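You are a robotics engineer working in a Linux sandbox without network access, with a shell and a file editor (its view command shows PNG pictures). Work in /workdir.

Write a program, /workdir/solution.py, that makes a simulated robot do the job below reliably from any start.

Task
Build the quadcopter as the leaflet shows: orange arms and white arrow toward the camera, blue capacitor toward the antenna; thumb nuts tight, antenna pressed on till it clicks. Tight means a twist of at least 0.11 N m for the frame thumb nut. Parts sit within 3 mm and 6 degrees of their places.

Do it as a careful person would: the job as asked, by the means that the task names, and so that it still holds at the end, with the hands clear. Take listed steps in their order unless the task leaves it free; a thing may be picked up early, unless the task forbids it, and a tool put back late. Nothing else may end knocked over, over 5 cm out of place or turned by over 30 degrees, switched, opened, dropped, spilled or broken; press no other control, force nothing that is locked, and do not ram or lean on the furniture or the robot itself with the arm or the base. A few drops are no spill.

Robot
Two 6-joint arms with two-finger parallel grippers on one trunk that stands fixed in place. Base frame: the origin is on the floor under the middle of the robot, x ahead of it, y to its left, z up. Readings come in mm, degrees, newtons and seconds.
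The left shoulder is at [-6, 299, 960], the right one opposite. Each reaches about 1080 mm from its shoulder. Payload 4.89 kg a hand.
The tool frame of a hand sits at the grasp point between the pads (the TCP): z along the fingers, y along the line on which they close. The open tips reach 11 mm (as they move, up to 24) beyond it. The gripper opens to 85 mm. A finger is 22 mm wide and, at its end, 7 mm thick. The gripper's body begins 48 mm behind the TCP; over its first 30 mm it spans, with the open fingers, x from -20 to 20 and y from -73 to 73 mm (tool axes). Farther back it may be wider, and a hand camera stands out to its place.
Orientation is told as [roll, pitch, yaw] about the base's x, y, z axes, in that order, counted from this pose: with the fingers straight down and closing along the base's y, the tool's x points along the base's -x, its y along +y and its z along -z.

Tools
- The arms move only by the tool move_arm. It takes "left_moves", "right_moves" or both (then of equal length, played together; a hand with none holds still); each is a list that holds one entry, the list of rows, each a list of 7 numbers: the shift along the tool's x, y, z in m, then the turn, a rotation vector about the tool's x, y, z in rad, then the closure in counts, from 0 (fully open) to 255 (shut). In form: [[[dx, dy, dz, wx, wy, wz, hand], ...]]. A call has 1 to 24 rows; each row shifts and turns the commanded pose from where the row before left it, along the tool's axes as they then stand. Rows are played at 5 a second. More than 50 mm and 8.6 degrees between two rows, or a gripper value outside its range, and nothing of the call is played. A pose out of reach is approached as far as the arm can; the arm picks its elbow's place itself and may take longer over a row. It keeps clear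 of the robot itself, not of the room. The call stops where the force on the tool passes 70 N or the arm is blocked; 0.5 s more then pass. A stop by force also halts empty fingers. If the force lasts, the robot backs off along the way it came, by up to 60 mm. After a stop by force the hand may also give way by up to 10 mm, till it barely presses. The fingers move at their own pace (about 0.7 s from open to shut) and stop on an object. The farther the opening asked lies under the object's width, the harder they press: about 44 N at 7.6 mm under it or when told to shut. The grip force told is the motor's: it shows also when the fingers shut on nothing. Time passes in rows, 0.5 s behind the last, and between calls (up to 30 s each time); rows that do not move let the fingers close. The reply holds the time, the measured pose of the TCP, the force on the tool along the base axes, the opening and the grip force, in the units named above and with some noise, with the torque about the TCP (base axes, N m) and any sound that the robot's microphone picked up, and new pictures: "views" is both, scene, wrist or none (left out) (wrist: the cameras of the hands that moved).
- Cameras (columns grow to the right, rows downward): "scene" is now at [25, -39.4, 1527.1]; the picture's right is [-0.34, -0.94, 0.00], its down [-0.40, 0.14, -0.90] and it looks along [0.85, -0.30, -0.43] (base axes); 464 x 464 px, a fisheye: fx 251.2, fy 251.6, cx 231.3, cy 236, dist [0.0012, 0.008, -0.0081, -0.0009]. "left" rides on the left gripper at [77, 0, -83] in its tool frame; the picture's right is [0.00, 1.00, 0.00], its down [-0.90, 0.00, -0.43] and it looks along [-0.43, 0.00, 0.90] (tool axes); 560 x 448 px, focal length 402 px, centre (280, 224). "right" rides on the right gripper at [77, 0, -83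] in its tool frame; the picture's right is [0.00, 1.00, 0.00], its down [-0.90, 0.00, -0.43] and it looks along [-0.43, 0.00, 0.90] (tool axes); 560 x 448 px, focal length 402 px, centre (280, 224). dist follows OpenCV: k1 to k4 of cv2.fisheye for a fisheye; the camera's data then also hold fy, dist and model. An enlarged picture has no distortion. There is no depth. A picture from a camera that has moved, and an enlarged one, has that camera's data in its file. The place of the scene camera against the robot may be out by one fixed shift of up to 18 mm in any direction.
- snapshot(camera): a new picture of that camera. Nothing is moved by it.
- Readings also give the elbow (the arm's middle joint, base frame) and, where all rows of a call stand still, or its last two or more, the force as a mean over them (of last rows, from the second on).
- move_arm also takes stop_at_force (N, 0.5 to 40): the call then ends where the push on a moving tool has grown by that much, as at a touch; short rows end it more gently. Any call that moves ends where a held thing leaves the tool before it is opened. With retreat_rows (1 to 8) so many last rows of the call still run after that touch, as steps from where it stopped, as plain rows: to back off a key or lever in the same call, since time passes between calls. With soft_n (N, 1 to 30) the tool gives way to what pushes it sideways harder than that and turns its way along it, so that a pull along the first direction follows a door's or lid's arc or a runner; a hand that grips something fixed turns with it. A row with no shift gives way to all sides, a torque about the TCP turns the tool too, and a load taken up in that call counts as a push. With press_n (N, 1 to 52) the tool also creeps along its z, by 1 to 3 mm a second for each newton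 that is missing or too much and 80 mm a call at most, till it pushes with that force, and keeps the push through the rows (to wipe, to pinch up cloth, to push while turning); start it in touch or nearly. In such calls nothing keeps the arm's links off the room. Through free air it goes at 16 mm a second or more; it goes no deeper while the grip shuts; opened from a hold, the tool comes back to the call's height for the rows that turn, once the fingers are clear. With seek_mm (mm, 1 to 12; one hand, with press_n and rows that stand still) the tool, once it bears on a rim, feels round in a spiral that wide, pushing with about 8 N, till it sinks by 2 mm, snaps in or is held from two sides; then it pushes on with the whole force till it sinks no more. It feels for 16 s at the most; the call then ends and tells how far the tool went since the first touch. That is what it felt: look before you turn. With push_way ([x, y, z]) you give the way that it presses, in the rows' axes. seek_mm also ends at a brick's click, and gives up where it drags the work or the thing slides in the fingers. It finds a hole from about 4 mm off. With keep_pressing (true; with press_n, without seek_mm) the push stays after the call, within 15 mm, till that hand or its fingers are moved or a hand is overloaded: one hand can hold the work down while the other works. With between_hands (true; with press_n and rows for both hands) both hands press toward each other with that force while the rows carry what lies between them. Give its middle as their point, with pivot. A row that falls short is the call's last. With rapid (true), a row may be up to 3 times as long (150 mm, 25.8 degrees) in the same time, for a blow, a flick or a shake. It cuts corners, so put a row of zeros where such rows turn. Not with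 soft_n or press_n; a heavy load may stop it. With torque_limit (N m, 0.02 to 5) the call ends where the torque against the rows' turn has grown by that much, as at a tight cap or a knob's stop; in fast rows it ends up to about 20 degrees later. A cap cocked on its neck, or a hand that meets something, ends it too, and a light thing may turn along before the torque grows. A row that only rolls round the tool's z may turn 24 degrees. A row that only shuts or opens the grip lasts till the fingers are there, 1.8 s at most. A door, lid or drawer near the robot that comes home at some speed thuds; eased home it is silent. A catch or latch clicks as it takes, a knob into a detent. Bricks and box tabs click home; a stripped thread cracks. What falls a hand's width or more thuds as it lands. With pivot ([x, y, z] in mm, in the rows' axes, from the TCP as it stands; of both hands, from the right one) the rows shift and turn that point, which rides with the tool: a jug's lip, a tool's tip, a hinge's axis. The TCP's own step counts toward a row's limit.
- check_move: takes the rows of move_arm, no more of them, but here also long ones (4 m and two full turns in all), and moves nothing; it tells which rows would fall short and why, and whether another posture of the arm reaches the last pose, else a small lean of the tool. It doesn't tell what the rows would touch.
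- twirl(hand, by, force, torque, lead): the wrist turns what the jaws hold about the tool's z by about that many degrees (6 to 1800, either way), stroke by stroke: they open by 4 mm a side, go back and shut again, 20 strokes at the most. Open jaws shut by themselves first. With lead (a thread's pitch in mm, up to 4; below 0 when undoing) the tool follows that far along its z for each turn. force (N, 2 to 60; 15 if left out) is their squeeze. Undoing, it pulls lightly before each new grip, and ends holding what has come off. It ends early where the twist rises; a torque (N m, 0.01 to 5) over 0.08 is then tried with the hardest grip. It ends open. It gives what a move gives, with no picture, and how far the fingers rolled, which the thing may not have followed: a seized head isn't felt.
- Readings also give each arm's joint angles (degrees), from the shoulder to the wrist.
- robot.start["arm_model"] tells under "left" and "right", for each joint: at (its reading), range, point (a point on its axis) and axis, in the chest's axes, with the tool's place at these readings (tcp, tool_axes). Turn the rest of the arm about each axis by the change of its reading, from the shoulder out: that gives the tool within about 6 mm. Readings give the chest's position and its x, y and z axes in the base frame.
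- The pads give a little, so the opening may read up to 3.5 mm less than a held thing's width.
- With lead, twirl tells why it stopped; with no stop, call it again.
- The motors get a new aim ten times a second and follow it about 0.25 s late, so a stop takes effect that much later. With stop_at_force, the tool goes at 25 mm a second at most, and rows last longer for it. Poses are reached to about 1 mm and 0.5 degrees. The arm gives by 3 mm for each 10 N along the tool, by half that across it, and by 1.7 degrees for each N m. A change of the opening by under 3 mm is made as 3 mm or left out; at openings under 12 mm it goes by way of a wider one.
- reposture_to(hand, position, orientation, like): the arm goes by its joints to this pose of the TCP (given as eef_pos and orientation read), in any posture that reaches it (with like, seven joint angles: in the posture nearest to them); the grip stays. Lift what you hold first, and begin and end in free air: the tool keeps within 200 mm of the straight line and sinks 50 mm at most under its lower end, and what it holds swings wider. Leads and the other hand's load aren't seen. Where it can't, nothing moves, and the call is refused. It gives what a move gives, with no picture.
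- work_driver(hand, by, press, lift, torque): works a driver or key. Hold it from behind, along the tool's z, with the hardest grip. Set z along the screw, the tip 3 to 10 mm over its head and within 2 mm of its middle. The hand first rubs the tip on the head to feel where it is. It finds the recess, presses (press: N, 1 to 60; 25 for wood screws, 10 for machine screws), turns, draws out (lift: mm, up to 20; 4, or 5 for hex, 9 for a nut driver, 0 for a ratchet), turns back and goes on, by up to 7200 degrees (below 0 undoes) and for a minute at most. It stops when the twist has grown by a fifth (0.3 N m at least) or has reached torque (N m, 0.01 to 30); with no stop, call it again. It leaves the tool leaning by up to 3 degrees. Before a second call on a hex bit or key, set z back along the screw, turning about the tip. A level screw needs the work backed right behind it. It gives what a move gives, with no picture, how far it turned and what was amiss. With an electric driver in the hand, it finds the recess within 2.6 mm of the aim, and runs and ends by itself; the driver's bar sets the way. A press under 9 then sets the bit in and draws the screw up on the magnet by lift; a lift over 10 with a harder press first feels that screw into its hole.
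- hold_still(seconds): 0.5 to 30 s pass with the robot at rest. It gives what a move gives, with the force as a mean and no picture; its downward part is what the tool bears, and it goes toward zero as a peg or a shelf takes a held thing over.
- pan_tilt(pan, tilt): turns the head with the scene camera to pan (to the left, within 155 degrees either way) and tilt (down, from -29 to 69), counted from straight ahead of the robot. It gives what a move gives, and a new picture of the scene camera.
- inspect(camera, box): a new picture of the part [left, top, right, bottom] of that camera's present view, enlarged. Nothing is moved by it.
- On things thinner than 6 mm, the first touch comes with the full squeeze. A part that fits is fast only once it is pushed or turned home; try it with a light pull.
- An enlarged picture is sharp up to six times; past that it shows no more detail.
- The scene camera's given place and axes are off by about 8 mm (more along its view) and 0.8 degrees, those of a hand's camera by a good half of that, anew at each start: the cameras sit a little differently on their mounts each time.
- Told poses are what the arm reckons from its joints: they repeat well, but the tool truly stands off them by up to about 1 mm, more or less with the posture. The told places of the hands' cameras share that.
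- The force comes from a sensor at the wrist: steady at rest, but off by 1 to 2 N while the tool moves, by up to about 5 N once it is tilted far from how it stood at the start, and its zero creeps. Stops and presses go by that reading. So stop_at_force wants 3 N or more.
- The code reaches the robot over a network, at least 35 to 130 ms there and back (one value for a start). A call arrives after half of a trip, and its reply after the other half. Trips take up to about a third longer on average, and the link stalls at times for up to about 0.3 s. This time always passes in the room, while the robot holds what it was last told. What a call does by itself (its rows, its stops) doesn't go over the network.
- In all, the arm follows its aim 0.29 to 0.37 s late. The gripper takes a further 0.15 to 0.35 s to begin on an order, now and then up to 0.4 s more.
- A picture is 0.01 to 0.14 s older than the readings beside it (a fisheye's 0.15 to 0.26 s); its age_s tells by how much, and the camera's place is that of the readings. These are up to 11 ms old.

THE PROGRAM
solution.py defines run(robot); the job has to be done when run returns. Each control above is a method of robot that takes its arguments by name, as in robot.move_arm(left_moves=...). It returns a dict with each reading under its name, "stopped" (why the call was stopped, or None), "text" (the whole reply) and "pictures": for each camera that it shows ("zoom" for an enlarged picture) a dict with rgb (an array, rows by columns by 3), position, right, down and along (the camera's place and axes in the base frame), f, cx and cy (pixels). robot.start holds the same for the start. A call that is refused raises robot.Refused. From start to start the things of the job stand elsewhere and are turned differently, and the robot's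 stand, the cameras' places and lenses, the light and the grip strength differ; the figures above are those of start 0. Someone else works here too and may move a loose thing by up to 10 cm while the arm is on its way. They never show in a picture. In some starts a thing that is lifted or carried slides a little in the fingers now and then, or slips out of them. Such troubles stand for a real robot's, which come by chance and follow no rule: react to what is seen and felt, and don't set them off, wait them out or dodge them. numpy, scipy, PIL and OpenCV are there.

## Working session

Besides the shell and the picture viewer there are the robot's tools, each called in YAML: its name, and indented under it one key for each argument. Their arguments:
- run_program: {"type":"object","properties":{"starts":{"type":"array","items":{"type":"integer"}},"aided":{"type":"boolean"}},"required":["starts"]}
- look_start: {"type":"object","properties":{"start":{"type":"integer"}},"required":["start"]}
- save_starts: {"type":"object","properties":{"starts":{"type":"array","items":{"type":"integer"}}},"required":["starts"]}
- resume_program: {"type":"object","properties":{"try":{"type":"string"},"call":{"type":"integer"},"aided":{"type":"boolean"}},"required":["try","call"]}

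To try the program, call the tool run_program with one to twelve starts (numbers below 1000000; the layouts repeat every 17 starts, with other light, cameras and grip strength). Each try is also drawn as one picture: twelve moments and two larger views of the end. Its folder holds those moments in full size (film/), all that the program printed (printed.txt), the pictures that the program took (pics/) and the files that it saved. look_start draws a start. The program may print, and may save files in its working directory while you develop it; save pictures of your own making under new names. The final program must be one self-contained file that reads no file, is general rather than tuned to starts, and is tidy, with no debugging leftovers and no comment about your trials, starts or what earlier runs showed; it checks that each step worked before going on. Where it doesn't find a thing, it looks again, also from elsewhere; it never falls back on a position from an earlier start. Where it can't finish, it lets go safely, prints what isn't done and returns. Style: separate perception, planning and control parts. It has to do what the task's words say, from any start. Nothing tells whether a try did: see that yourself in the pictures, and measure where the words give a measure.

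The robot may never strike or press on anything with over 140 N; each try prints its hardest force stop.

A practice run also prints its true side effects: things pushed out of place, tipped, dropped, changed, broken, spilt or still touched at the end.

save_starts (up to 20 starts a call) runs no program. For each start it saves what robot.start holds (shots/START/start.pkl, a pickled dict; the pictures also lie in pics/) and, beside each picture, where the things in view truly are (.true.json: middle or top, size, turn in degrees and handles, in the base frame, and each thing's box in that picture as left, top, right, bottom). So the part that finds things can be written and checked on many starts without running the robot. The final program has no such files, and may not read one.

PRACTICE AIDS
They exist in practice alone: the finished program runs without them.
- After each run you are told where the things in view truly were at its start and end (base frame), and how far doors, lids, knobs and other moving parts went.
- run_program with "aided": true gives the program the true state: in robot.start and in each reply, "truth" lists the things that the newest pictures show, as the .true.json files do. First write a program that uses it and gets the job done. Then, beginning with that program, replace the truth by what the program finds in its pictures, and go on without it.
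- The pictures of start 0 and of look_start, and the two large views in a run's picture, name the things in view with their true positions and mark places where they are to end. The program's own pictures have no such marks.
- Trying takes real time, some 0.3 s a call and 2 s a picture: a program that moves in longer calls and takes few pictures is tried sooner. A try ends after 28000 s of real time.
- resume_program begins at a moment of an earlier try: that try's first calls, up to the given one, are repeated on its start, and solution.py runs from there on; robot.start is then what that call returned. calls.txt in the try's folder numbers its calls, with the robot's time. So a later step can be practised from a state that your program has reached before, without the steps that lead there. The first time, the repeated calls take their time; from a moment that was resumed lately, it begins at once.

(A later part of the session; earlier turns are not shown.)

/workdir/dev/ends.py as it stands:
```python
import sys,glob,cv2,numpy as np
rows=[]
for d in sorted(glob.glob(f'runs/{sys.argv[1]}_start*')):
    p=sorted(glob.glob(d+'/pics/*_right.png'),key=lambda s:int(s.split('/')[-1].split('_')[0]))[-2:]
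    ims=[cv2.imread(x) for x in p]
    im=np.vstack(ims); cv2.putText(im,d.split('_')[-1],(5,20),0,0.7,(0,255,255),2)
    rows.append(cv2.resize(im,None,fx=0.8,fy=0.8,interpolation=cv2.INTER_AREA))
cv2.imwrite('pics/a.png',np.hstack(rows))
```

run_program:
  starts: [339,341,336,327]

```text
start 339: the program ran to its end; ended at 1750 s after 893 calls; force stops 0; side effects: none; picture: runs/047_start339/film.png
truly, at the start (base frame, mm): bottom plate middle [853.0, -198.0, 767.0], turned 141.0 degrees; orange motor arm middle [722.0, 97.0, 769.0], turned -93.0 degrees; standoff middle [692.0, -351.0, 754.0], turned 173.0 degrees; orange motor arm middle [822.0, 92.0, 769.0], turned -93.0 degrees; standoff middle [866.0, -488.0, 758.0], turned -119.0 degrees; teal motor arm middle [772.0, 95.0, 769.0], turned -93.0 degrees; standoff middle [679.0, -519.0, 754.0], turned -154.0 degrees; teal motor arm middle [872.0, 90.0, 769.0], turned -93.0 degrees; standoff middle [978.0, -469.0, 754.0], turned -133.0 degrees; clamp plate middle [816.0, -589.0, 769.0], turned -58.0 degrees; speed controller board middle [835.0, -387.0, 749.0], turned -90.0 degrees; flight controller board middle [893.0, -393.0, 748.0], turned -90.0 degrees; nose camera middle [711.0, 249.0, 757.0], turned 45.0 degrees; top plate middle [816.0, -588.0, 755.0], turned 0.0 degrees; frame thumb nut middle [723.0, -373.0, 750.0], turned -151.0 degrees; frame thumb nut middle [933.0, -545.0, 746.0], turned -178.0 degrees
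truly, at the end (base frame, mm): bottom plate middle [793.0, -200.0, 767.0], turned 89.0 degrees; orange motor arm middle [738.0, -124.0, 765.0], turned 134.0 degrees; orange motor arm middle [849.0, -126.0, 765.0], turned 45.0 degrees; teal motor arm middle [847.0, -260.0, 765.0], turned -46.0 degrees; teal motor arm middle [735.0, -258.0, 765.0], turned -136.0 degrees; standoff middle [771.0, -223.0, 772.0], turned -66.0 degrees; clamp plate middle [793.0, -192.0, 768.0], turned 89.0 degrees; speed controller board middle [793.0, -200.0, 766.0], turned 89.0 degrees; flight controller board middle [793.0, -191.0, 773.0], turned 89.0 degrees; nose camera middle [794.0, -126.0, 764.0], turned 89.0 degrees; top plate middle [792.0, -192.0, 788.0], turned 88.0 degrees; frame thumb nut middle [771.0, -224.0, 795.0], turned 140.0 degrees; frame thumb nut middle [813.0, -225.0, 795.0], turned 80.0 degrees; tail antenna middle [791.0, -274.0, 791.0], turned -140.0 degrees; plate tray middle [811.0, -484.0, 748.0], turned -90.0 degrees
Trying again: the right arm did not get there (stopped in row 7 (right hand): the held thing left the tool; the commanded pose is now the measured one).
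The quadcopter is built.

start 341: the program ran to its end; ended at 1869 s after 948 calls; force stops 0; side effects: none; picture: runs/047_start341/film.png
truly, at the start (base frame, mm): bottom plate middle [928.0, -282.0, 767.0], turned 169.0 degrees; orange motor arm middle [841.0, -11.0, 769.0], turned -87.0 degrees; standoff middle [817.0, -439.0, 754.0], turned -145.0 degrees; orange motor arm middle [941.0, -6.0, 769.0], turned -87.0 degrees; teal motor arm middle [891.0, -8.0, 769.0], turned -87.0 degrees; teal motor arm middle [991.0, -3.0, 769.0], turned -87.0 degrees; clamp plate middle [913.0, -709.0, 767.0], turned -141.0 degrees; speed controller board middle [935.0, -486.0, 749.0], turned -90.0 degrees; nose camera middle [834.0, 94.0, 757.0], turned 144.0 degrees; top plate middle [916.0, -688.0, 755.0], turned 0.0 degrees; frame thumb nut middle [841.0, -475.0, 750.0], turned -90.0 degrees; frame thumb nut middle [898.0, -559.0, 750.0], turned -61.0 degrees; frame thumb nut middle [934.0, -619.0, 750.0], turned -66.0 degrees; tail antenna middle [946.0, 124.0, 780.0], turned -87.0 degrees
truly, at the end (base frame, mm): bottom plate middle [893.0, -301.0, 767.0], turned 91.0 degrees; orange motor arm middle [836.0, -227.0, 765.0], turned 136.0 degrees; orange motor arm middle [947.0, -225.0, 765.0], turned 47.0 degrees; teal motor arm middle [949.0, -359.0, 765.0], turned -44.0 degrees; standoff middle [872.0, -326.0, 772.0], turned 65.0 degrees; teal motor arm middle [838.0, -361.0, 765.0], turned -134.0 degrees; clamp plate middle [893.0, -293.0, 768.0], turned -89.0 degrees; speed controller board middle [893.0, -302.0, 766.0], turned 91.0 degrees; flight controller board middle [893.0, -293.0, 773.0], turned 91.0 degrees; nose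 camera middle [893.0, -227.0, 764.0], turned 90.0 degrees; top plate middle [893.0, -294.0, 788.0], turned -89.0 degrees; frame thumb nut middle [872.0, -326.0, 795.0], turned 87.0 degrees; frame thumb nut middle [914.0, -325.0, 795.0], turned -130.0 degrees; tail antenna middle [893.0, -375.0, 791.0], turned -126.0 degrees
Trying again: the fingers did not close on the nose camera.
The quadcopter is built.

start 336: the program ran to its end; ended at 1570 s after 831 calls; force stops 0; side effects: none; picture: runs/047_start336/film.png
truly, at the start (base frame, mm): bottom plate middle [860.0, -306.0, 767.0], turned 56.0 degrees; orange motor arm middle [743.0, -3.0, 769.0], turned -90.0 degrees; standoff middle [784.0, -470.0, 758.0], turned -145.0 degrees; orange motor arm middle [843.0, -3.0, 769.0], turned -90.0 degrees; standoff middle [829.0, -619.0, 758.0], turned 168.0 degrees; teal motor arm middle [793.0, -3.0, 769.0], turned -90.0 degrees; teal motor arm middle [893.0, -3.0, 769.0], turned -90.0 degrees; standoff middle [796.0, -558.0, 758.0], turned -145.0 degrees; clamp plate middle [802.0, -713.0, 767.0], turned 79.0 degrees; speed controller board middle [859.0, -488.0, 749.0], turned -93.0 degrees; flight controller board middle [917.0, -498.0, 748.0], turned -93.0 degrees; nose camera middle [735.0, 148.0, 757.0], turned -62.0 degrees; top plate middle [829.0, -688.0, 755.0], turned -3.0 degrees; frame thumb nut middle [745.0, -472.0, 750.0], turned -173.0 degrees; frame thumb nut middle [903.0, -553.0, 750.0], turned -96.0 degrees; frame thumb nut middle [905.0, -630.0, 750.0], turned 167.0 degrees
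truly, at the end (base frame, mm): bottom plate middle [791.0, -311.0, 767.0], turned 88.0 degrees; orange motor arm middle [737.0, -236.0, 765.0], turned 135.0 degrees; orange motor arm middle [848.0, -238.0, 765.0], turned 44.0 degrees; teal motor arm middle [846.0, -372.0, 765.0], turned -46.0 degrees; standoff middle [769.0, -335.0, 772.0], turned 102.0 degrees; teal motor arm middle [734.0, -369.0, 765.0], turned -136.0 degrees; clamp plate middle [791.0, -304.0, 768.0], turned 89.0 degrees; nose camera middle [794.0, -237.0, 764.0], turned 88.0 degrees; top plate middle [791.0, -304.0, 788.0], turned -92.0 degrees; frame thumb nut middle [812.0, -336.0, 795.0], turned 178.0 degrees; frame thumb nut middle [770.0, -335.0, 795.0], turned 154.0 degrees; tail antenna middle [789.0, -386.0, 791.0], turned -130.0 degrees; plate tray middle [830.0, -585.0, 748.0], turned -93.0 degrees
The quadcopter is built.

start 327: the program ran to its end; ended at 2234 s after 1083 calls; force stops 0; side effects: none; picture: runs/047_start327/film.png
truly, at the start (base frame, mm): bottom plate middle [853.0, -244.0, 767.0], turned 109.0 degrees; orange motor arm middle [743.0, -3.0, 769.0], turned -90.0 degrees; standoff middle [758.0, -485.0, 758.0], turned -61.0 degrees; orange motor arm middle [843.0, -3.0, 769.0], turned -90.0 degrees; teal motor arm middle [793.0, -3.0, 769.0], turned -90.0 degrees; standoff middle [728.0, -655.0, 758.0], turned 111.0 degrees; teal motor arm middle [893.0, -3.0, 769.0], turned -90.0 degrees; standoff middle [692.0, -534.0, 754.0], turned -69.0 degrees; clamp plate middle [838.0, -718.0, 767.0], turned 43.0 degrees; speed controller board middle [838.0, -490.0, 749.0], turned -89.0 degrees; flight controller board middle [896.0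, -495.0, 748.0], turned -89.0 degrees; nose camera middle [991.0, 106.0, 753.0], turned -109.0 degrees; top plate middle [822.0, -691.0, 755.0], turned 1.0 degrees; frame thumb nut middle [719.0, -474.0, 750.0], turned 112.0 degrees; frame thumb nut middle [745.0, -526.0, 750.0], turned -89.0 degrees; frame thumb nut middle [687.0, -676.0, 746.0], turned -26.0 degrees
truly, at the end (base frame, mm): bottom plate middle [809.0, -319.0, 767.0], turned 93.0 degrees; orange motor arm middle [749.0, -247.0, 765.0], turned 138.0 degrees; orange motor arm middle [860.0, -241.0, 765.0], turned 49.0 degrees; standoff middle [789.0, -344.0, 772.0], turned 5.0 degrees; teal motor arm middle [867.0, -375.0, 765.0], turned -42.0 degrees; teal motor arm middle [756.0, -381.0, 765.0], turned -132.0 degrees; clamp plate middle [808.0, -311.0, 768.0], turned -87.0 degrees; nose camera middle [805.0, -245.0, 764.0], turned 93.0 degrees; top plate middle [808.0, -312.0, 788.0], turned -87.0 degrees; frame thumb nut middle [789.0, -344.0, 795.0], turned 73.0 degrees; frame thumb nut middle [831.0, -342.0, 795.0], turned -111.0 degrees; tail antenna middle [813.0, -393.0, 791.0], turned -13.0 degrees; plate tray middle [816.0, -588.0, 748.0], turned -89.0 degrees
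Trying again: the clamp plate has not gone home.
Trying again: the right arm did not get there (stopped in row 5 (right hand): the held thing left the tool; the commanded pose is now the measured one).
Trying again: the fingers did not close on the flight controller.
The quadcopter is built.
```

```bash
cd /workdir && python3 dev/ends.py 047 && (OMP_NUM_THREADS=1 python3 dev/t60.py 047_start339 047_start341 | grep site > /tmp/m047a.txt & OMP_NUM_THREADS=1 python3 dev/t60.py 047_start336 047_start327 | grep site > /tmp/m047b.txt; wait); cat /tmp/m047?.txt
```

```text
047_start339 site 793.2 -192.0 88.6 sup 0.89 |   0.7 deg  0.7 mm (0.80) |   1.5 deg  1.5 mm (0.81) |   0.9 deg  1.0 mm (0.79) |   0.2 deg  0.5 mm (0.71)
047_start341 site 893.0 -293.7 90.6 sup 0.87 |   0.7 deg  0.9 mm (0.75) |   1.6 deg  1.4 mm (0.78) |   0.8 deg  0.6 mm (0.79) |  -0.0 deg  0.7 mm (0.71)
047_start336 site 791.6 -303.7 88.4 sup 0.88 |   0.9 deg  1.1 mm (0.79) |   1.1 deg  1.1 mm (0.78) |   0.4 deg  0.8 mm (0.73) |   1.0 deg  0.8 mm (0.66)
047_start327 site 808.5 -311.3 93.2 sup 0.81 |  -0.6 deg  0.7 mm (0.68) |   0.2 deg  0.3 mm (0.78) |  -0.3 deg  1.4 mm (0.79) |  -0.1 deg  0.4 mm (0.67)
```

View /workdir/pics/a.png

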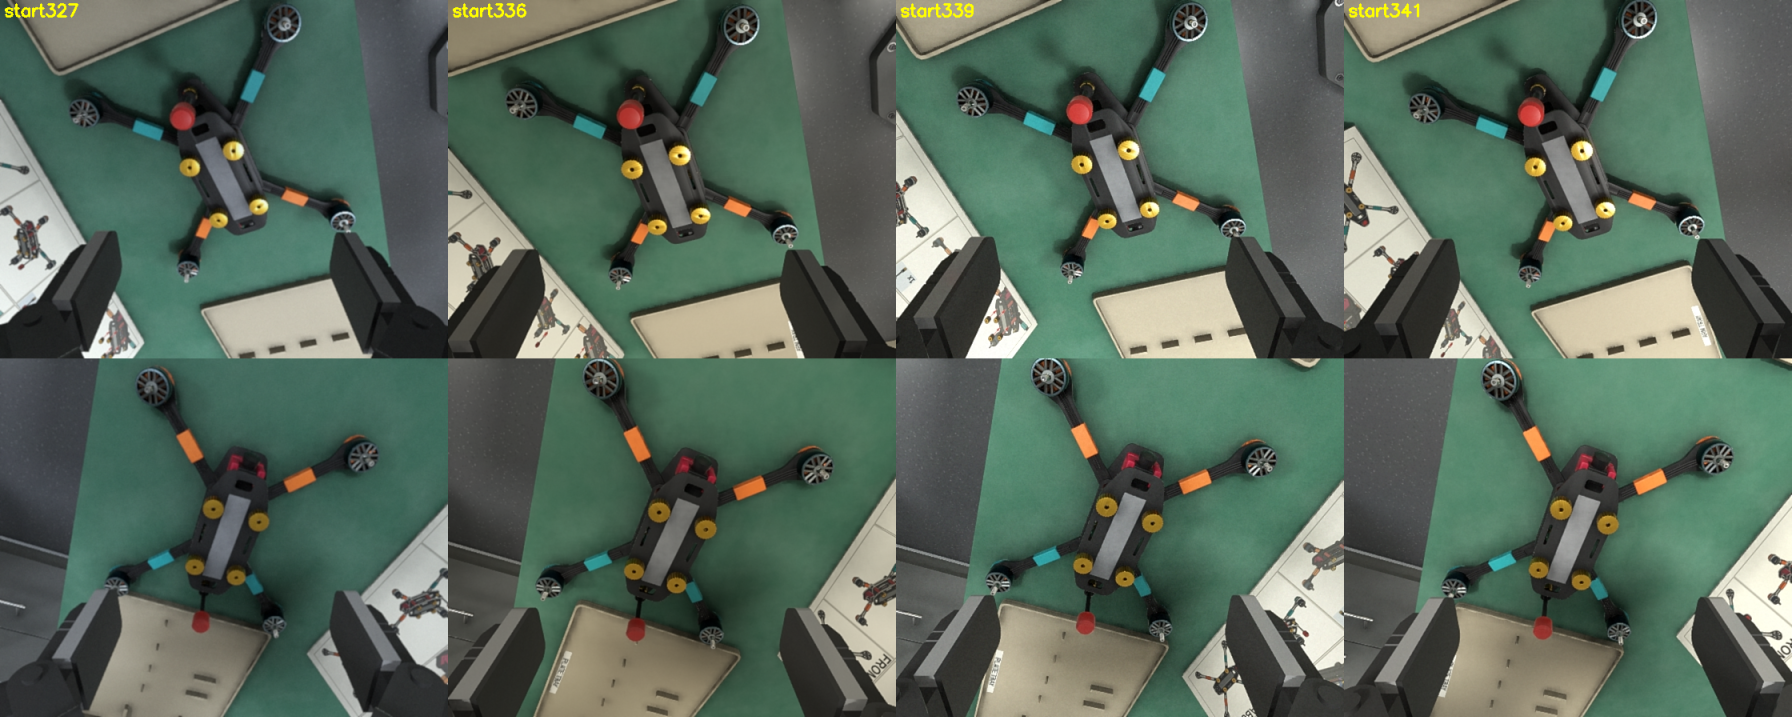

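run_program:
  starts: [326,328,331,334]

```text
start 326: the program ran to its end; ended at 1784 s after 912 calls; force stops 0; side effects: none; picture: runs/048_start326/film.png
truly, at the start (base frame, mm): bottom plate middle [849.0, -214.0, 767.0], turned 77.0 degrees; orange motor arm middle [728.0, 80.0, 767.0], turned -70.0 degrees; standoff middle [690.0, -354.0, 754.0], turned 36.0 degrees; orange motor arm middle [849.0, 94.0, 769.0], turned -93.0 degrees; standoff middle [946.0, -450.0, 754.0], turned -45.0 degrees; teal motor arm middle [799.0, 97.0, 769.0], turned -93.0 degrees; standoff middle [691.0, -477.0, 754.0], turned 179.0 degrees; teal motor arm middle [899.0, 91.0, 769.0], turned -93.0 degrees; clamp plate middle [824.0, -437.0, 764.0], turned -90.0 degrees; speed controller board middle [835.0, -387.0, 749.0], turned -90.0 degrees; flight controller board middle [893.0, -393.0, 748.0], turned -90.0 degrees; nose camera middle [746.0, 196.0, 757.0], turned -26.0 degrees; top plate middle [816.0, -588.0, 755.0], turned 0.0 degrees; frame thumb nut middle [741.0, -375.0, 750.0], turned -90.0 degrees; frame thumb nut middle [780.0, -437.0, 750.0], turned -110.0 degrees; frame thumb nut middle [747.0, -529.0, 750.0], turned 8.0 degrees
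truly, at the end (base frame, mm): bottom plate middle [792.0, -210.0, 767.0], turned 88.0 degrees; orange motor arm middle [738.0, -134.0, 765.0], turned 134.0 degrees; orange motor arm middle [850.0, -137.0, 765.0], turned 43.0 degrees; teal motor arm middle [846.0, -271.0, 765.0], turned -46.0 degrees; teal motor arm middle [735.0, -268.0, 765.0], turned -136.0 degrees; standoff middle [770.0, -234.0, 772.0], turned 124.0 degrees; clamp plate middle [792.0, -202.0, 768.0], turned 88.0 degrees; speed controller board middle [792.0, -210.0, 766.0], turned 88.0 degrees; nose camera middle [795.0, -136.0, 764.0], turned 88.0 degrees; top plate middle [792.0, -203.0, 788.0], turned 88.0 degrees; frame thumb nut middle [812.0, -235.0, 795.0], turned -86.0 degrees; frame thumb nut middle [770.0, -234.0, 795.0], turned -164.0 degrees; tail antenna middle [789.0, -284.0, 791.0], turned -117.0 degrees; plate tray middle [813.0, -484.0, 748.0], turned -91.0 degrees
Trying again: the fingers did not close on the teal motor arm.
Trying again: the top plate has left the fingers.
The quadcopter is built.

start 328: the program ran to its end; ended at 1611 s after 849 calls; force stops 0; side effects: none; picture: runs/048_start328/film.png
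truly, at the start (base frame, mm): bottom plate middle [818.0, -276.0, 767.0], turned -36.0 degrees; orange motor arm middle [723.0, -48.0, 766.0], turned -55.0 degrees; standoff middle [912.0, -439.0, 754.0], turned 101.0 degrees; orange motor arm middle [846.0, -6.0, 769.0], turned -86.0 degrees; standoff middle [835.0, -568.0, 758.0], turned -41.0 degrees; teal motor arm middle [796.0, -10.0, 769.0], turned -86.0 degrees; standoff middle [818.0, -600.0, 758.0], turned -125.0 degrees; teal motor arm middle [896.0, -3.0, 769.0], turned -86.0 degrees; standoff middle [708.0, -652.0, 758.0], turned 37.0 degrees; clamp plate middle [895.0, -591.0, 764.0], turned -87.0 degrees; speed controller board middle [835.0, -487.0, 749.0], turned -90.0 degrees; flight controller board middle [893.0, -493.0, 748.0], turned -90.0 degrees; nose camera middle [734.0, 112.0, 757.0], turned 26.0 degrees; top plate middle [816.0, -688.0, 755.0], turned 0.0 degrees; frame thumb nut middle [741.0, -475.0, 750.0], turned -90.0 degrees; frame thumb nut middle [689.0, -610.0, 746.0], turned 27.0 degrees
truly, at the end (base frame, mm): bottom plate middle [794.0, -282.0, 767.0], turned -91.0 degrees; orange motor arm middle [737.0, -355.0, 765.0], turned -136.0 degrees; orange motor arm middle [848.0, -357.0, 765.0], turned -47.0 degrees; teal motor arm middle [738.0, -221.0, 765.0], turned 135.0 degrees; standoff middle [773.0, -257.0, 772.0], turned -169.0 degrees; teal motor arm middle [850.0, -222.0, 765.0], turned 45.0 degrees; clamp plate middle [793.0, -289.0, 768.0], turned -91.0 degrees; speed controller board middle [794.0, -281.0, 766.0], turned -91.0 degrees; flight controller board middle [794.0, -289.0, 773.0], turned -91.0 degrees; nose camera middle [792.0, -355.0, 764.0],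 turned -91.0 degrees; top plate middle [794.0, -289.0, 788.0], turned -91.0 degrees; frame thumb nut middle [773.0, -257.0, 795.0], turned -128.0 degrees; frame thumb nut middle [815.0, -257.0, 795.0], turned -13.0 degrees; tail antenna middle [795.0, -207.0, 791.0], turned -128.0 degrees; plate tray middle [811.0, -584.0, 748.0], turned -90.0 degrees
The quadcopter is built.

start 331: the program ran to its end; ended at 1951 s after 986 calls; force stops 0; side effects: none; picture: runs/048_start331/film.png
truly, at the start (base frame, mm): bottom plate middle [897.0, -305.0, 767.0], turned 115.0 degrees; orange motor arm middle [762.0, -11.0, 769.0], turned -86.0 degrees; standoff middle [737.0, -517.0, 758.0], turned -16.0 degrees; orange motor arm middle [861.0, -4.0, 769.0], turned -86.0 degrees; teal motor arm middle [812.0, -7.0, 769.0], turned -86.0 degrees; teal motor arm middle [911.0, -1.0, 769.0], turned -86.0 degrees; standoff middle [813.0, -581.0, 758.0], turned 142.0 degrees; clamp plate middle [887.0, -547.0, 765.0], turned 141.0 degrees; speed controller board middle [835.0, -487.0, 749.0], turned -90.0 degrees; flight controller board middle [893.0, -493.0, 748.0], turned -90.0 degrees; nose camera middle [912.0, 131.0, 757.0], turned 86.0 degrees; top plate middle [816.0, -688.0, 755.0], turned 0.0 degrees; frame thumb nut middle [700.0, -436.0, 746.0], turned -146.0 degrees; frame thumb nut middle [688.0, -537.0, 746.0], turned 14.0 degrees; frame thumb nut middle [711.0, -627.0, 750.0], turned -52.0 degrees; frame thumb nut middle [685.0, -692.0, 746.0], turned -51.0 degrees
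truly, at the end (base frame, mm): bottom plate middle [793.0, -288.0, 767.0], turned 88.0 degrees; orange motor arm middle [739.0, -212.0, 765.0], turned 134.0 degrees; orange motor arm middle [850.0, -215.0, 765.0], turned 44.0 degrees; teal motor arm middle [846.0, -349.0, 765.0], turned -47.0 degrees; standoff middle [770.0, -312.0, 772.0], turned -78.0 degrees; teal motor arm middle [735.0, -345.0, 765.0], turned -137.0 degrees; clamp plate middle [793.0, -280.0, 768.0], turned -92.0 degrees; speed controller board middle [793.0, -288.0, 766.0], turned 88.0 degrees; nose camera middle [795.0, -214.0, 764.0], turned 88.0 degrees; top plate middle [793.0, -281.0, 788.0], turned 88.0 degrees; frame thumb nut middle [813.0, -313.0, 795.0], turned -137.0 degrees; frame thumb nut middle [771.0, -312.0, 795.0], turned -17.0 degrees; tail antenna middle [790.0, -362.0, 791.0], turned -125.0 degrees; plate tray middle [813.0, -585.0, 748.0], turned -90.0 degrees
Trying again: the fingers did not close on the teal motor arm.
Trying again: the fingers did not close on the teal motor arm.
The quadcopter is built.

start 334: the program ran to its end; ended at 1746 s after 919 calls; force stops 0; side effects: none; picture: runs/048_start334/film.png
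truly, at the start (base frame, mm): bottom plate middle [869.0, -168.0, 767.0], turned -46.0 degrees; orange motor arm middle [813.0, 90.0, 769.0], turned -88.0 degrees; standoff middle [795.0, -369.0, 758.0], turned 158.0 degrees; orange motor arm middle [913.0, 93.0, 769.0], turned -88.0 degrees; standoff middle [1013.0, -447.0, 754.0], turned -108.0 degrees; teal motor arm middle [863.0, 92.0, 769.0], turned -88.0 degrees; standoff middle [765.0, -536.0, 758.0], turned -51.0 degrees; teal motor arm middle [981.0, 236.0, 764.0], turned 104.0 degrees; standoff middle [835.0, -451.0, 758.0], turned -96.0 degrees; clamp plate middle [865.0, -555.0, 767.0], turned 17.0 degrees; speed controller board middle [877.0, -368.0, 749.0], turned -89.0 degrees; flight controller board middle [935.0, -373.0, 748.0], turned -89.0 degrees; nose camera middle [868.0, 224.0, 757.0], turned -9.0 degrees; top plate middle [862.0, -570.0, 755.0], turned 1.0 degrees; frame thumb nut middle [753.0, -346.0, 750.0], turned 66.0 degrees; frame thumb nut middle [764.0, -435.0, 750.0], turned -129.0 degrees
truly, at the end (base frame, mm): bottom plate middle [842.0, -159.0, 767.0], turned -91.0 degrees; orange motor arm middle [896.0, -234.0, 765.0], turned -46.0 degrees; standoff middle [821.0, -197.0, 772.0], turned -127.0 degrees; orange motor arm middle [785.0, -232.0, 765.0], turned -136.0 degrees; standoff middle [864.0, -134.0, 772.0], turned 161.0 degrees; teal motor arm middle [787.0, -99.0, 765.0], turned 134.0 degrees; teal motor arm middle [899.0, -100.0, 765.0], turned 44.0 degrees; standoff middle [822.0, -133.0, 772.0], turned -149.0 degrees; clamp plate middle [842.0, -166.0, 768.0], turned 89.0 degrees; top plate middle [842.0, -166.0, 788.0], turned 89.0 degrees; frame thumb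 nut middle [864.0, -135.0, 795.0], turned 63.0 degrees; frame thumb nut middle [822.0, -134.0, 795.0], turned -40.0 degrees; tail antenna middle [844.0, -84.0, 791.0], turned -104.0 degrees
Trying again: the thumb nut does not look as it should.
The quadcopter is built.
```

```bash
cd /workdir && python3 dev/ends.py 048 && (OMP_NUM_THREADS=1 python3 dev/t60.py 048_start326 048_start328 | grep site > /tmp/m048a.txt & OMP_NUM_THREADS=1 python3 dev/t60.py 048_start331 048_start334 | grep site > /tmp/m048b.txt; wait); cat /tmp/m048?.txt; head -c 1500 runs/048_start326/calls.txt; grep -n -i "thud\|crack" runs/04[78]_*/calls.txt | head
```

```text
048_start326 site 791.8 -202.9 88.0 sup 0.82 |   1.2 deg  1.2 mm (0.75) |   0.3 deg  0.5 mm (0.73) |   0.8 deg  1.6 mm (0.76) |   1.3 deg  1.5 mm (0.64)
048_start328 site 794.2 -288.0 -90.8 sup 0.88 |  -0.5 deg  0.8 mm (0.69) |   0.5 deg  0.1 mm (0.68) |   0.7 deg  1.2 mm (0.70) |   1.0 deg  1.4 mm (0.78)
048_start331 site 792.3 -280.9 88.3 sup 0.91 |   0.4 deg  0.5 mm (0.77) |   0.6 deg  0.5 mm (0.78) |  -0.6 deg  1.0 mm (0.77) |  -0.1 deg  0.5 mm (0.71)
048_start334 site 841.0 -164.9 -91.3 sup 0.85 |  -0.0 deg  0.4 mm (0.68) |   0.8 deg  0.7 mm (0.60) |   0.9 deg  1.5 mm (0.71) |   0.2 deg  0.5 mm (0.79)
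1 1.5 s move_arm
2 3.3 s move_arm
3 5.8 s move_arm
4 5.9 s snapshot
5 7.9 s move_arm
6 8.0 s snapshot
7 10.1 s move_arm
8 10.2 s snapshot
9 12.2 s move_arm
10 12.3 s snapshot
11 13.2 s move_arm
12 17.4 s move_arm
13 20.9 s move_arm
14 21.0 s snapshot
15 23.0 s move_arm
16 23.1 s snapshot
17 25.5 s move_arm
18 25.5 s snapshot
19 27.5 s move_arm
20 27.6 s snapshot
21 30.2 s move_arm
22 30.3 s snapshot
23 32.2 s move_arm
24 32.3 s snapshot
25 66.1 s move_arm
26 66.2 s inspect
27 68.3 s move_arm
28 68.4 s inspect
29 71.0 s move_arm
30 71.1 s inspect
31 73.7 s move_arm
32 73.8 s inspect
33 77.7 s move_arm
34 77.8 s inspect
35 80.8 s move_arm
36 80.9 s inspect
37 83.8 s move_arm
38 83.9 s inspect
39 87.0 s move_arm
40 87.1 s inspect
41 91.6 s move_arm
42 95.6 s move_arm
43 95.7 s inspect
44 97.8 s move_arm
45 97.9 s inspect
46 100.4 s move_arm
47 100.5 s inspect
48 103.1 s move_arm
49 103.2 s inspect
50 107.0 s move_arm
51 107.1 s inspect
52 110.1 s move_arm
53 110.2 s inspect
54 112.8 s move_arm
55 112.9 s inspect
56 116.0 s move_arm
57 116.1 s inspect
58 150.2 s move_arm
59 154.5 s move_arm
60 155.4 s move_arm
61 155.5 s snapshot
62 155.8 s inspect
63 158.2 s move_arm
64 158.3 s inspect
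65 161.9 s move_arm
66 165.4 s move_arm
67 167.6 s move_arm
68 169.3 s move_arm
69 169.4 s inspect
70 171.8 s move_arm
71 171.9 s snapshot
72 173.3 s move_arm
73 176.2 s move_arm
74 178.0 s move_arm
75 179.3 s move_arm
76 181.2 s move_arm
77 188.6 s move_arm
78 189.9 s move_arm
79 191.2 s move_arm
```

View /workdir/pics/a.png

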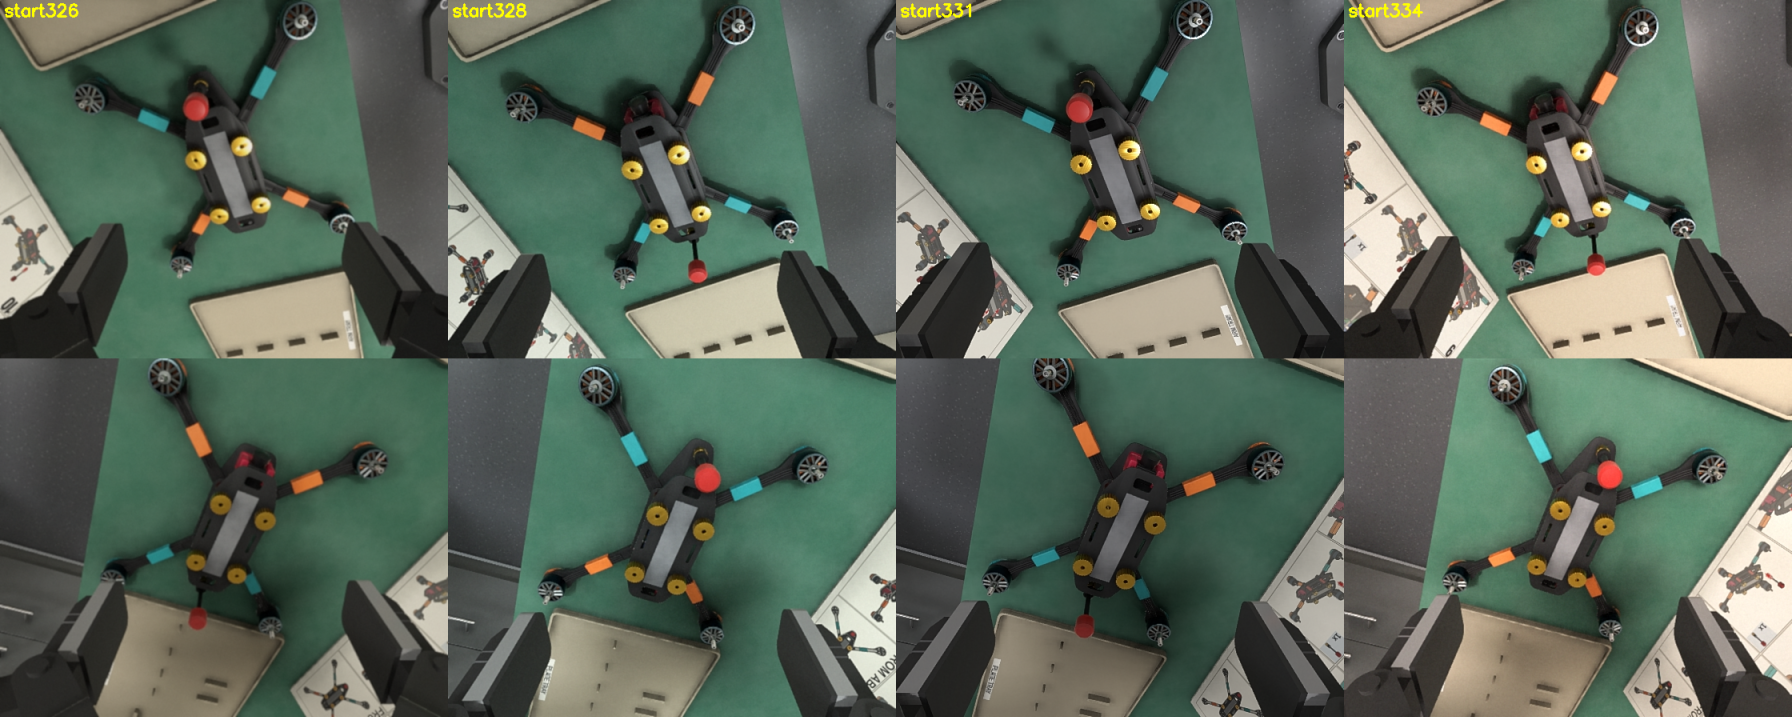

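run_program:
  starts: [329,332,335,340]

```text
start 329: the program ran to its end; ended at 1828 s after 977 calls; force stops 0; side effects: none; picture: runs/049_start329/film.png
truly, at the start (base frame, mm): bottom plate middle [806.0, -183.0, 767.0], turned 107.0 degrees; orange motor arm middle [746.0, -5.0, 764.0], turned 84.0 degrees; standoff middle [795.0, -361.0, 758.0], turned 142.0 degrees; orange motor arm middle [843.0, 97.0, 769.0], turned -90.0 degrees; standoff middle [759.0, -510.0, 758.0], turned 127.0 degrees; teal motor arm middle [793.0, 97.0, 769.0], turned -90.0 degrees; standoff middle [673.0, -450.0, 745.0], turned -79.0 degrees; teal motor arm middle [893.0, 97.0, 769.0], turned -90.0 degrees; standoff middle [900.0, -435.0, 758.0], turned 174.0 degrees; clamp plate middle [705.0, -604.0, 762.0], turned 140.0 degrees; speed controller board middle [835.0, -386.0, 749.0], turned -90.0 degrees; flight controller board middle [727.0, -401.0, 748.0], turned -110.0 degrees; nose camera middle [989.0, 229.0, 753.0], turned -28.0 degrees; top plate middle [816.0, -588.0, 755.0], turned 0.0 degrees; frame thumb nut middle [903.0, -334.0, 746.0], turned 141.0 degrees; frame thumb nut middle [865.0, -520.0, 750.0], turned 27.0 degrees
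truly, at the end (base frame, mm): bottom plate middle [792.0, -199.0, 767.0], turned 89.0 degrees; orange motor arm middle [850.0, -125.0, 765.0], turned 44.0 degrees; orange motor arm middle [739.0, -123.0, 765.0], turned 134.0 degrees; teal motor arm middle [847.0, -259.0, 765.0], turned -46.0 degrees; standoff middle [771.0, -223.0, 772.0], turned 103.0 degrees; teal motor arm middle [735.0, -257.0, 765.0], turned -136.0 degrees; clamp plate middle [793.0, -191.0, 768.0], turned -91.0 degrees; speed controller board middle [792.0, -200.0, 766.0], turned 89.0 degrees; flight controller board middle [792.0, -191.0, 773.0], turned 89.0 degrees; nose camera middle [795.0, -125.0, 764.0], turned 89.0 degrees; top plate middle [792.0, -192.0, 788.0], turned 89.0 degrees; frame thumb nut middle [813.0, -224.0, 795.0], turned -175.0 degrees; frame thumb nut middle [771.0, -223.0, 795.0], turned 77.0 degrees; tail antenna middle [791.0, -273.0, 791.0], turned -139.0 degrees; plate tray middle [811.0, -485.0, 748.0], turned -90.0 degrees
Trying again: the standoff has slid in the fingers.
The quadcopter is built.

start 332: the program ran to its end; ended at 1876 s after 970 calls; force stops 0; side effects: none; picture: runs/049_start332/film.png
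truly, at the start (base frame, mm): bottom plate middle [811.0, -256.0, 767.0], turned -29.0 degrees; orange motor arm middle [741.0, 50.0, 769.0], turned -92.0 degrees; standoff middle [810.0, -350.0, 754.0], turned -8.0 degrees; orange motor arm middle [841.0, 46.0, 769.0], turned -92.0 degrees; standoff middle [993.0, -525.0, 754.0], turned -39.0 degrees; teal motor arm middle [791.0, 48.0, 769.0], turned -92.0 degrees; standoff middle [689.0, -508.0, 754.0], turned -32.0 degrees; teal motor arm middle [891.0, 45.0, 769.0], turned -92.0 degrees; standoff middle [778.0, -589.0, 758.0], turned -8.0 degrees; clamp plate middle [888.0, -478.0, 765.0], turned 97.0 degrees; speed controller board middle [835.0, -437.0, 749.0], turned -90.0 degrees; flight controller board middle [893.0, -443.0, 748.0], turned -90.0 degrees; nose camera middle [765.0, 157.0, 757.0], turned 66.0 degrees; top plate middle [816.0, -638.0, 755.0], turned 0.0 degrees; frame thumb nut middle [739.0, -383.0, 746.0], turned -44.0 degrees; frame thumb nut middle [688.0, -554.0, 746.0], turned -27.0 degrees
truly, at the end (base frame, mm): bottom plate middle [795.0, -230.0, 767.0], turned -91.0 degrees; orange motor arm middle [850.0, -305.0, 765.0], turned -46.0 degrees; orange motor arm middle [739.0, -304.0, 765.0], turned -136.0 degrees; teal motor arm middle [739.0, -170.0, 765.0], turned 135.0 degrees; teal motor arm middle [851.0, -170.0, 765.0], turned 45.0 degrees; standoff middle [775.0, -205.0, 772.0], turned -53.0 degrees; clamp plate middle [796.0, -237.0, 768.0], turned -91.0 degrees; speed controller board middle [795.0, -229.0, 766.0], turned -91.0 degrees; flight controller board middle [796.0, -238.0, 773.0], turned -91.0 degrees; top plate middle [796.0, -237.0, 788.0], turned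 89.0 degrees; frame thumb nut middle [817.0, -205.0, 795.0], turned -66.0 degrees; frame thumb nut middle [775.0, -205.0, 795.0], turned -59.0 degrees; tail antenna middle [796.0, -155.0, 791.0], turned -104.0 degrees; plate tray middle [811.0, -535.0, 748.0], turned -90.0 degrees
Trying again: the teal motor arm is not where it was.
The quadcopter is built.

start 335: the program ran to its end; ended at 1701 s after 867 calls; force stops 0; side effects: none; picture: runs/049_start335/film.png
truly, at the start (base frame, mm): bottom plate middle [757.0, -190.0, 767.0], turned 59.0 degrees; orange motor arm middle [690.0, 96.0, 769.0], turned -92.0 degrees; standoff middle [660.0, -400.0, 758.0], turned 85.0 degrees; orange motor arm middle [790.0, 91.0, 769.0], turned -92.0 degrees; standoff middle [893.0, -451.0, 754.0], turned 136.0 degrees; teal motor arm middle [740.0, 94.0, 769.0], turned -92.0 degrees; standoff middle [854.0, -440.0, 758.0], turned 141.0 degrees; teal motor arm middle [839.0, 89.0, 769.0], turned -92.0 degrees; standoff middle [643.0, -529.0, 754.0], turned 129.0 degrees; clamp plate middle [665.0, -622.0, 762.0], turned -61.0 degrees; speed controller board middle [759.0, -407.0, 749.0], turned -54.0 degrees; flight controller board middle [843.0, -393.0, 748.0], turned -90.0 degrees; nose camera middle [755.0, 211.0, 757.0], turned -34.0 degrees; top plate middle [766.0, -588.0, 755.0], turned 0.0 degrees; frame thumb nut middle [691.0, -375.0, 750.0], turned -90.0 degrees; frame thumb nut middle [694.0, -469.0, 750.0], turned -165.0 degrees
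truly, at the end (base frame, mm): bottom plate middle [742.0, -200.0, 767.0], turned 89.0 degrees; orange motor arm middle [800.0, -127.0, 765.0], turned 44.0 degrees; standoff middle [763.0, -225.0, 772.0], turned 20.0 degrees; orange motor arm middle [687.0, -125.0, 765.0], turned 135.0 degrees; teal motor arm middle [797.0, -260.0, 765.0], turned -45.0 degrees; standoff middle [721.0, -224.0, 772.0], turned -130.0 degrees; teal motor arm middle [685.0, -259.0, 765.0], turned -136.0 degrees; clamp plate middle [742.0, -193.0, 768.0], turned 89.0 degrees; nose camera middle [745.0, -127.0, 764.0], turned 88.0 degrees; top plate middle [742.0, -193.0, 788.0], turned 89.0 degrees; frame thumb nut middle [763.0, -225.0, 795.0], turned -131.0 degrees; frame thumb nut middle [721.0, -224.0, 795.0], turned 79.0 degrees; tail antenna middle [741.0, -275.0, 791.0], turned -137.0 degrees; plate tray middle [762.0, -484.0, 748.0], turned -90.0 degrees
Trying again: the orange motor arm does not look as it should.
The quadcopter is built.

start 340: the program ran to its end; ended at 1828 s after 964 calls; force stops 0; side effects: none; picture: runs/049_start340/film.png
truly, at the start (base frame, mm): bottom plate middle [908.0, -247.0, 767.0], turned 100.0 degrees; orange motor arm middle [727.0, 145.0, 763.0], turned 55.0 degrees; standoff middle [761.0, -510.0, 758.0], turned 23.0 degrees; orange motor arm middle [883.0, 0.0, 769.0], turned -91.0 degrees; standoff middle [860.0, -616.0, 758.0], turned 143.0 degrees; teal motor arm middle [833.0, 0.0, 769.0], turned -91.0 degrees; teal motor arm middle [933.0, -1.0, 769.0], turned -91.0 degrees; standoff middle [802.0, -575.0, 758.0], turned 1.0 degrees; clamp plate middle [781.0, -702.0, 770.0], turned -147.0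 degrees; speed controller board middle [885.0, -486.0, 749.0], turned -90.0 degrees; nose camera middle [811.0, 126.0, 757.0], turned -91.0 degrees; frame thumb nut middle [791.0, -475.0, 750.0], turned -90.0 degrees; frame thumb nut middle [897.0, -588.0, 750.0], turned 162.0 degrees; tail antenna middle [897.0, 129.0, 780.0], turned -91.0 degrees; arm tray middle [851.0, 38.0, 747.0], turned -91.0 degrees
truly, at the end (base frame, mm): bottom plate middle [842.0, -299.0, 767.0], turned 88.0 degrees; orange motor arm middle [900.0, -226.0, 765.0], turned 44.0 degrees; orange motor arm middle [789.0, -223.0, 765.0], turned 134.0 degrees; teal motor arm middle [896.0, -360.0, 765.0], turned -47.0 degrees; standoff middle [821.0, -322.0, 772.0], turned -107.0 degrees; teal motor arm middle [785.0, -357.0, 765.0], turned -136.0 degrees; clamp plate middle [843.0, -291.0, 768.0], turned 89.0 degrees; top plate middle [842.0, -292.0, 788.0], turned -92.0 degrees; frame thumb nut middle [821.0, -322.0, 795.0], turned -4.0 degrees; frame thumb nut middle [863.0, -324.0, 795.0], turned -127.0 degrees; tail antenna middle [840.0, -373.0, 791.0], turned -118.0 degrees
Trying again: the right arm did not get there (stopped in row 5 (right hand): the held thing left the tool; the commanded pose is now the measured one).
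Trying again: the fingers did not close on the thumb nut.
Trying again: the fingers did not close on the thumb nut.
Trying again: the fingers did not close on the thumb nut.
The quadcopter is built.
```

```bash
cd /workdir && python3 dev/ends.py 049 && (OMP_NUM_THREADS=1 python3 dev/t60.py 049_start329 049_start332 | grep site > /tmp/m049a.txt & OMP_NUM_THREADS=1 python3 dev/t60.py 049_start335 049_start340 | grep site > /tmp/m049b.txt; wait); cat /tmp/m049?.txt; cmp solution.py dev/final_047.py && cmp solution.py runs/049_start340/solution.py && echo same; grep -nE "open\(|pickle|import os|truth|start [0-9]|trial" solution.py; grep -n "print(" solution.py
```

```text
049_start329 site 792.8 -192.3 88.7 sup 0.90 |  -0.2 deg  0.6 mm (0.79) |   0.6 deg  0.5 mm (0.81) |   0.7 deg  0.7 mm (0.78) |  -0.2 deg  0.5 mm (0.65)
049_start335 site 742.1 -193.1 88.7 sup 0.81 |   1.2 deg  1.6 mm (0.68) |   0.5 deg  0.6 mm (0.78) |   1.2 deg  1.3 mm (0.77) |   0.5 deg  0.5 mm (0.63)
049_start340 site 841.9 -291.2 88.0 sup 0.82 |   0.5 deg  0.8 mm (0.83) |   0.8 deg  1.0 mm (0.82) |  -0.0 deg  0.4 mm (0.76) |   0.9 deg  0.9 mm (0.71)
same
1205:        trials = frames[:, None] @ steps.reshape(-1, 16, 4, 4)
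1206:        results = scores(trials.reshape(-1, 4, 4)).reshape(-1, 16)
1207:        frames, values = trials[np.arange(len(frames)), results.argmax(1)], results.max(1)
2743:                print(f"Trying again: {trouble}.")
2838:        print(f"Fitted, but not seen in place: {', '.join(unseen)}." if unseen else "The quadcopter is built.")
2848:                print(f"While withdrawing: {trouble}.")
2856:        print(f"Stopped: {impasse}. Not done:", ", ".join(kind.name for kind, _ in job.steps) or "the last look")Traceback (most recent call last):
  File "/workdir/dev/t60.py", line 5, in <module>
    P=Pics(run); P.survey(); b=P.b; b.loose=[]
                 ~~~~~~~~^^
  File "/workdir/dev/fp.py", line 20, in survey
    for n in names: vs.append(s.view(n,side)); b.calibrate(part,vs)
                                               ~~~~~~~~~~~^^^^^^^^^
  File "/workdir/dev/lib.py", line 1658, in calibrate
    raise Trouble(f"the {part.kind.name} is not where it was")
lib.Trouble: the teal motor arm is not where it was
```

View /workdir/pics/a.png

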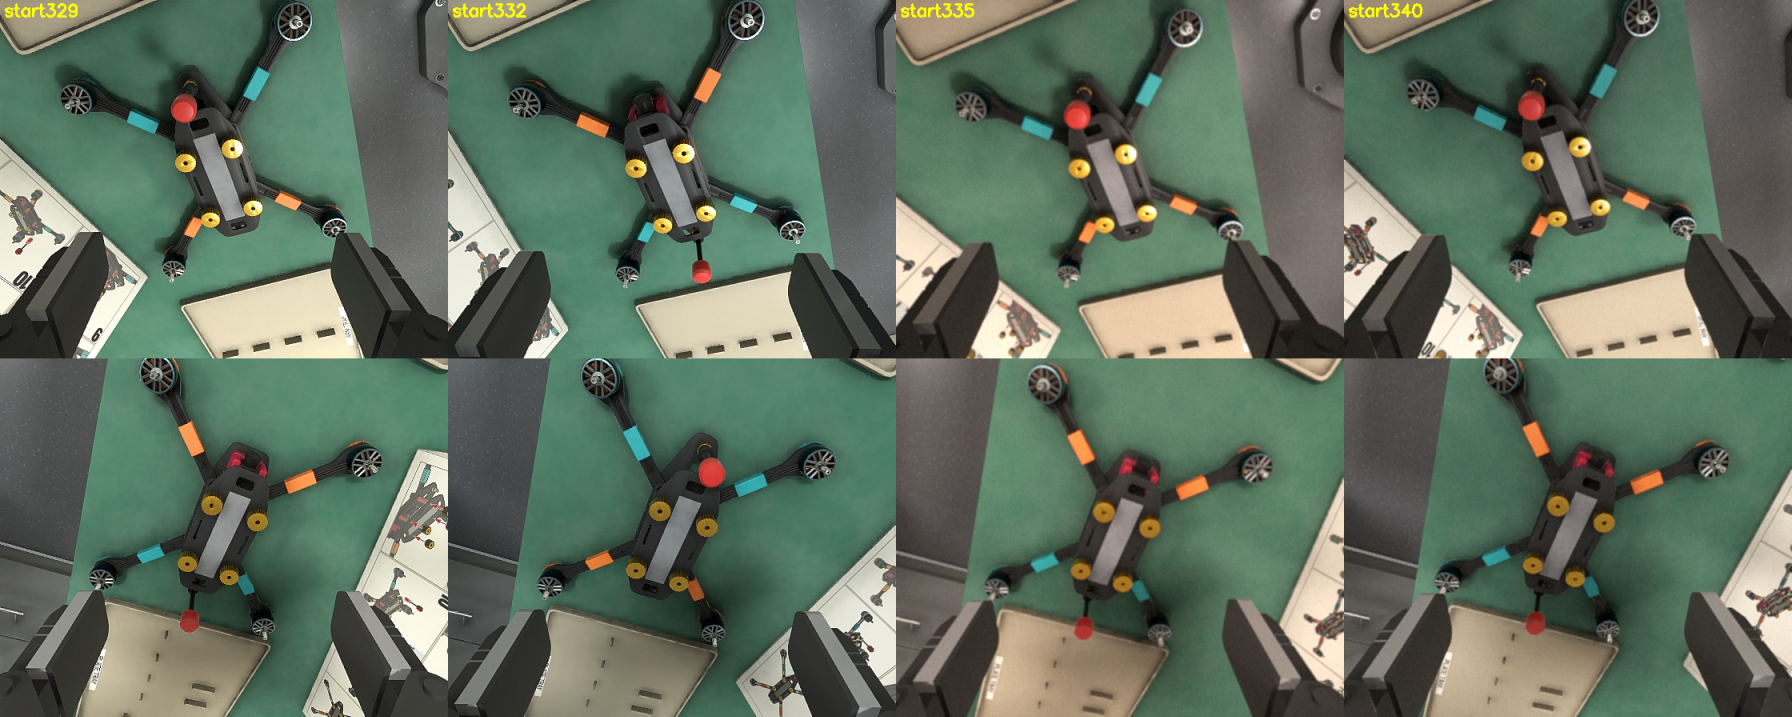

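```bash
cd /workdir && cmp solution.py dev/final_047.py && echo same && python3 -m py_compile solution.py && echo compiles && wc -l solution.py && grep -nE "open\(|pickle|np\.load|imread|truth|imwrite|\.save\(" solution.py | head
```

```text
same
compiles
2857 solution.py
```

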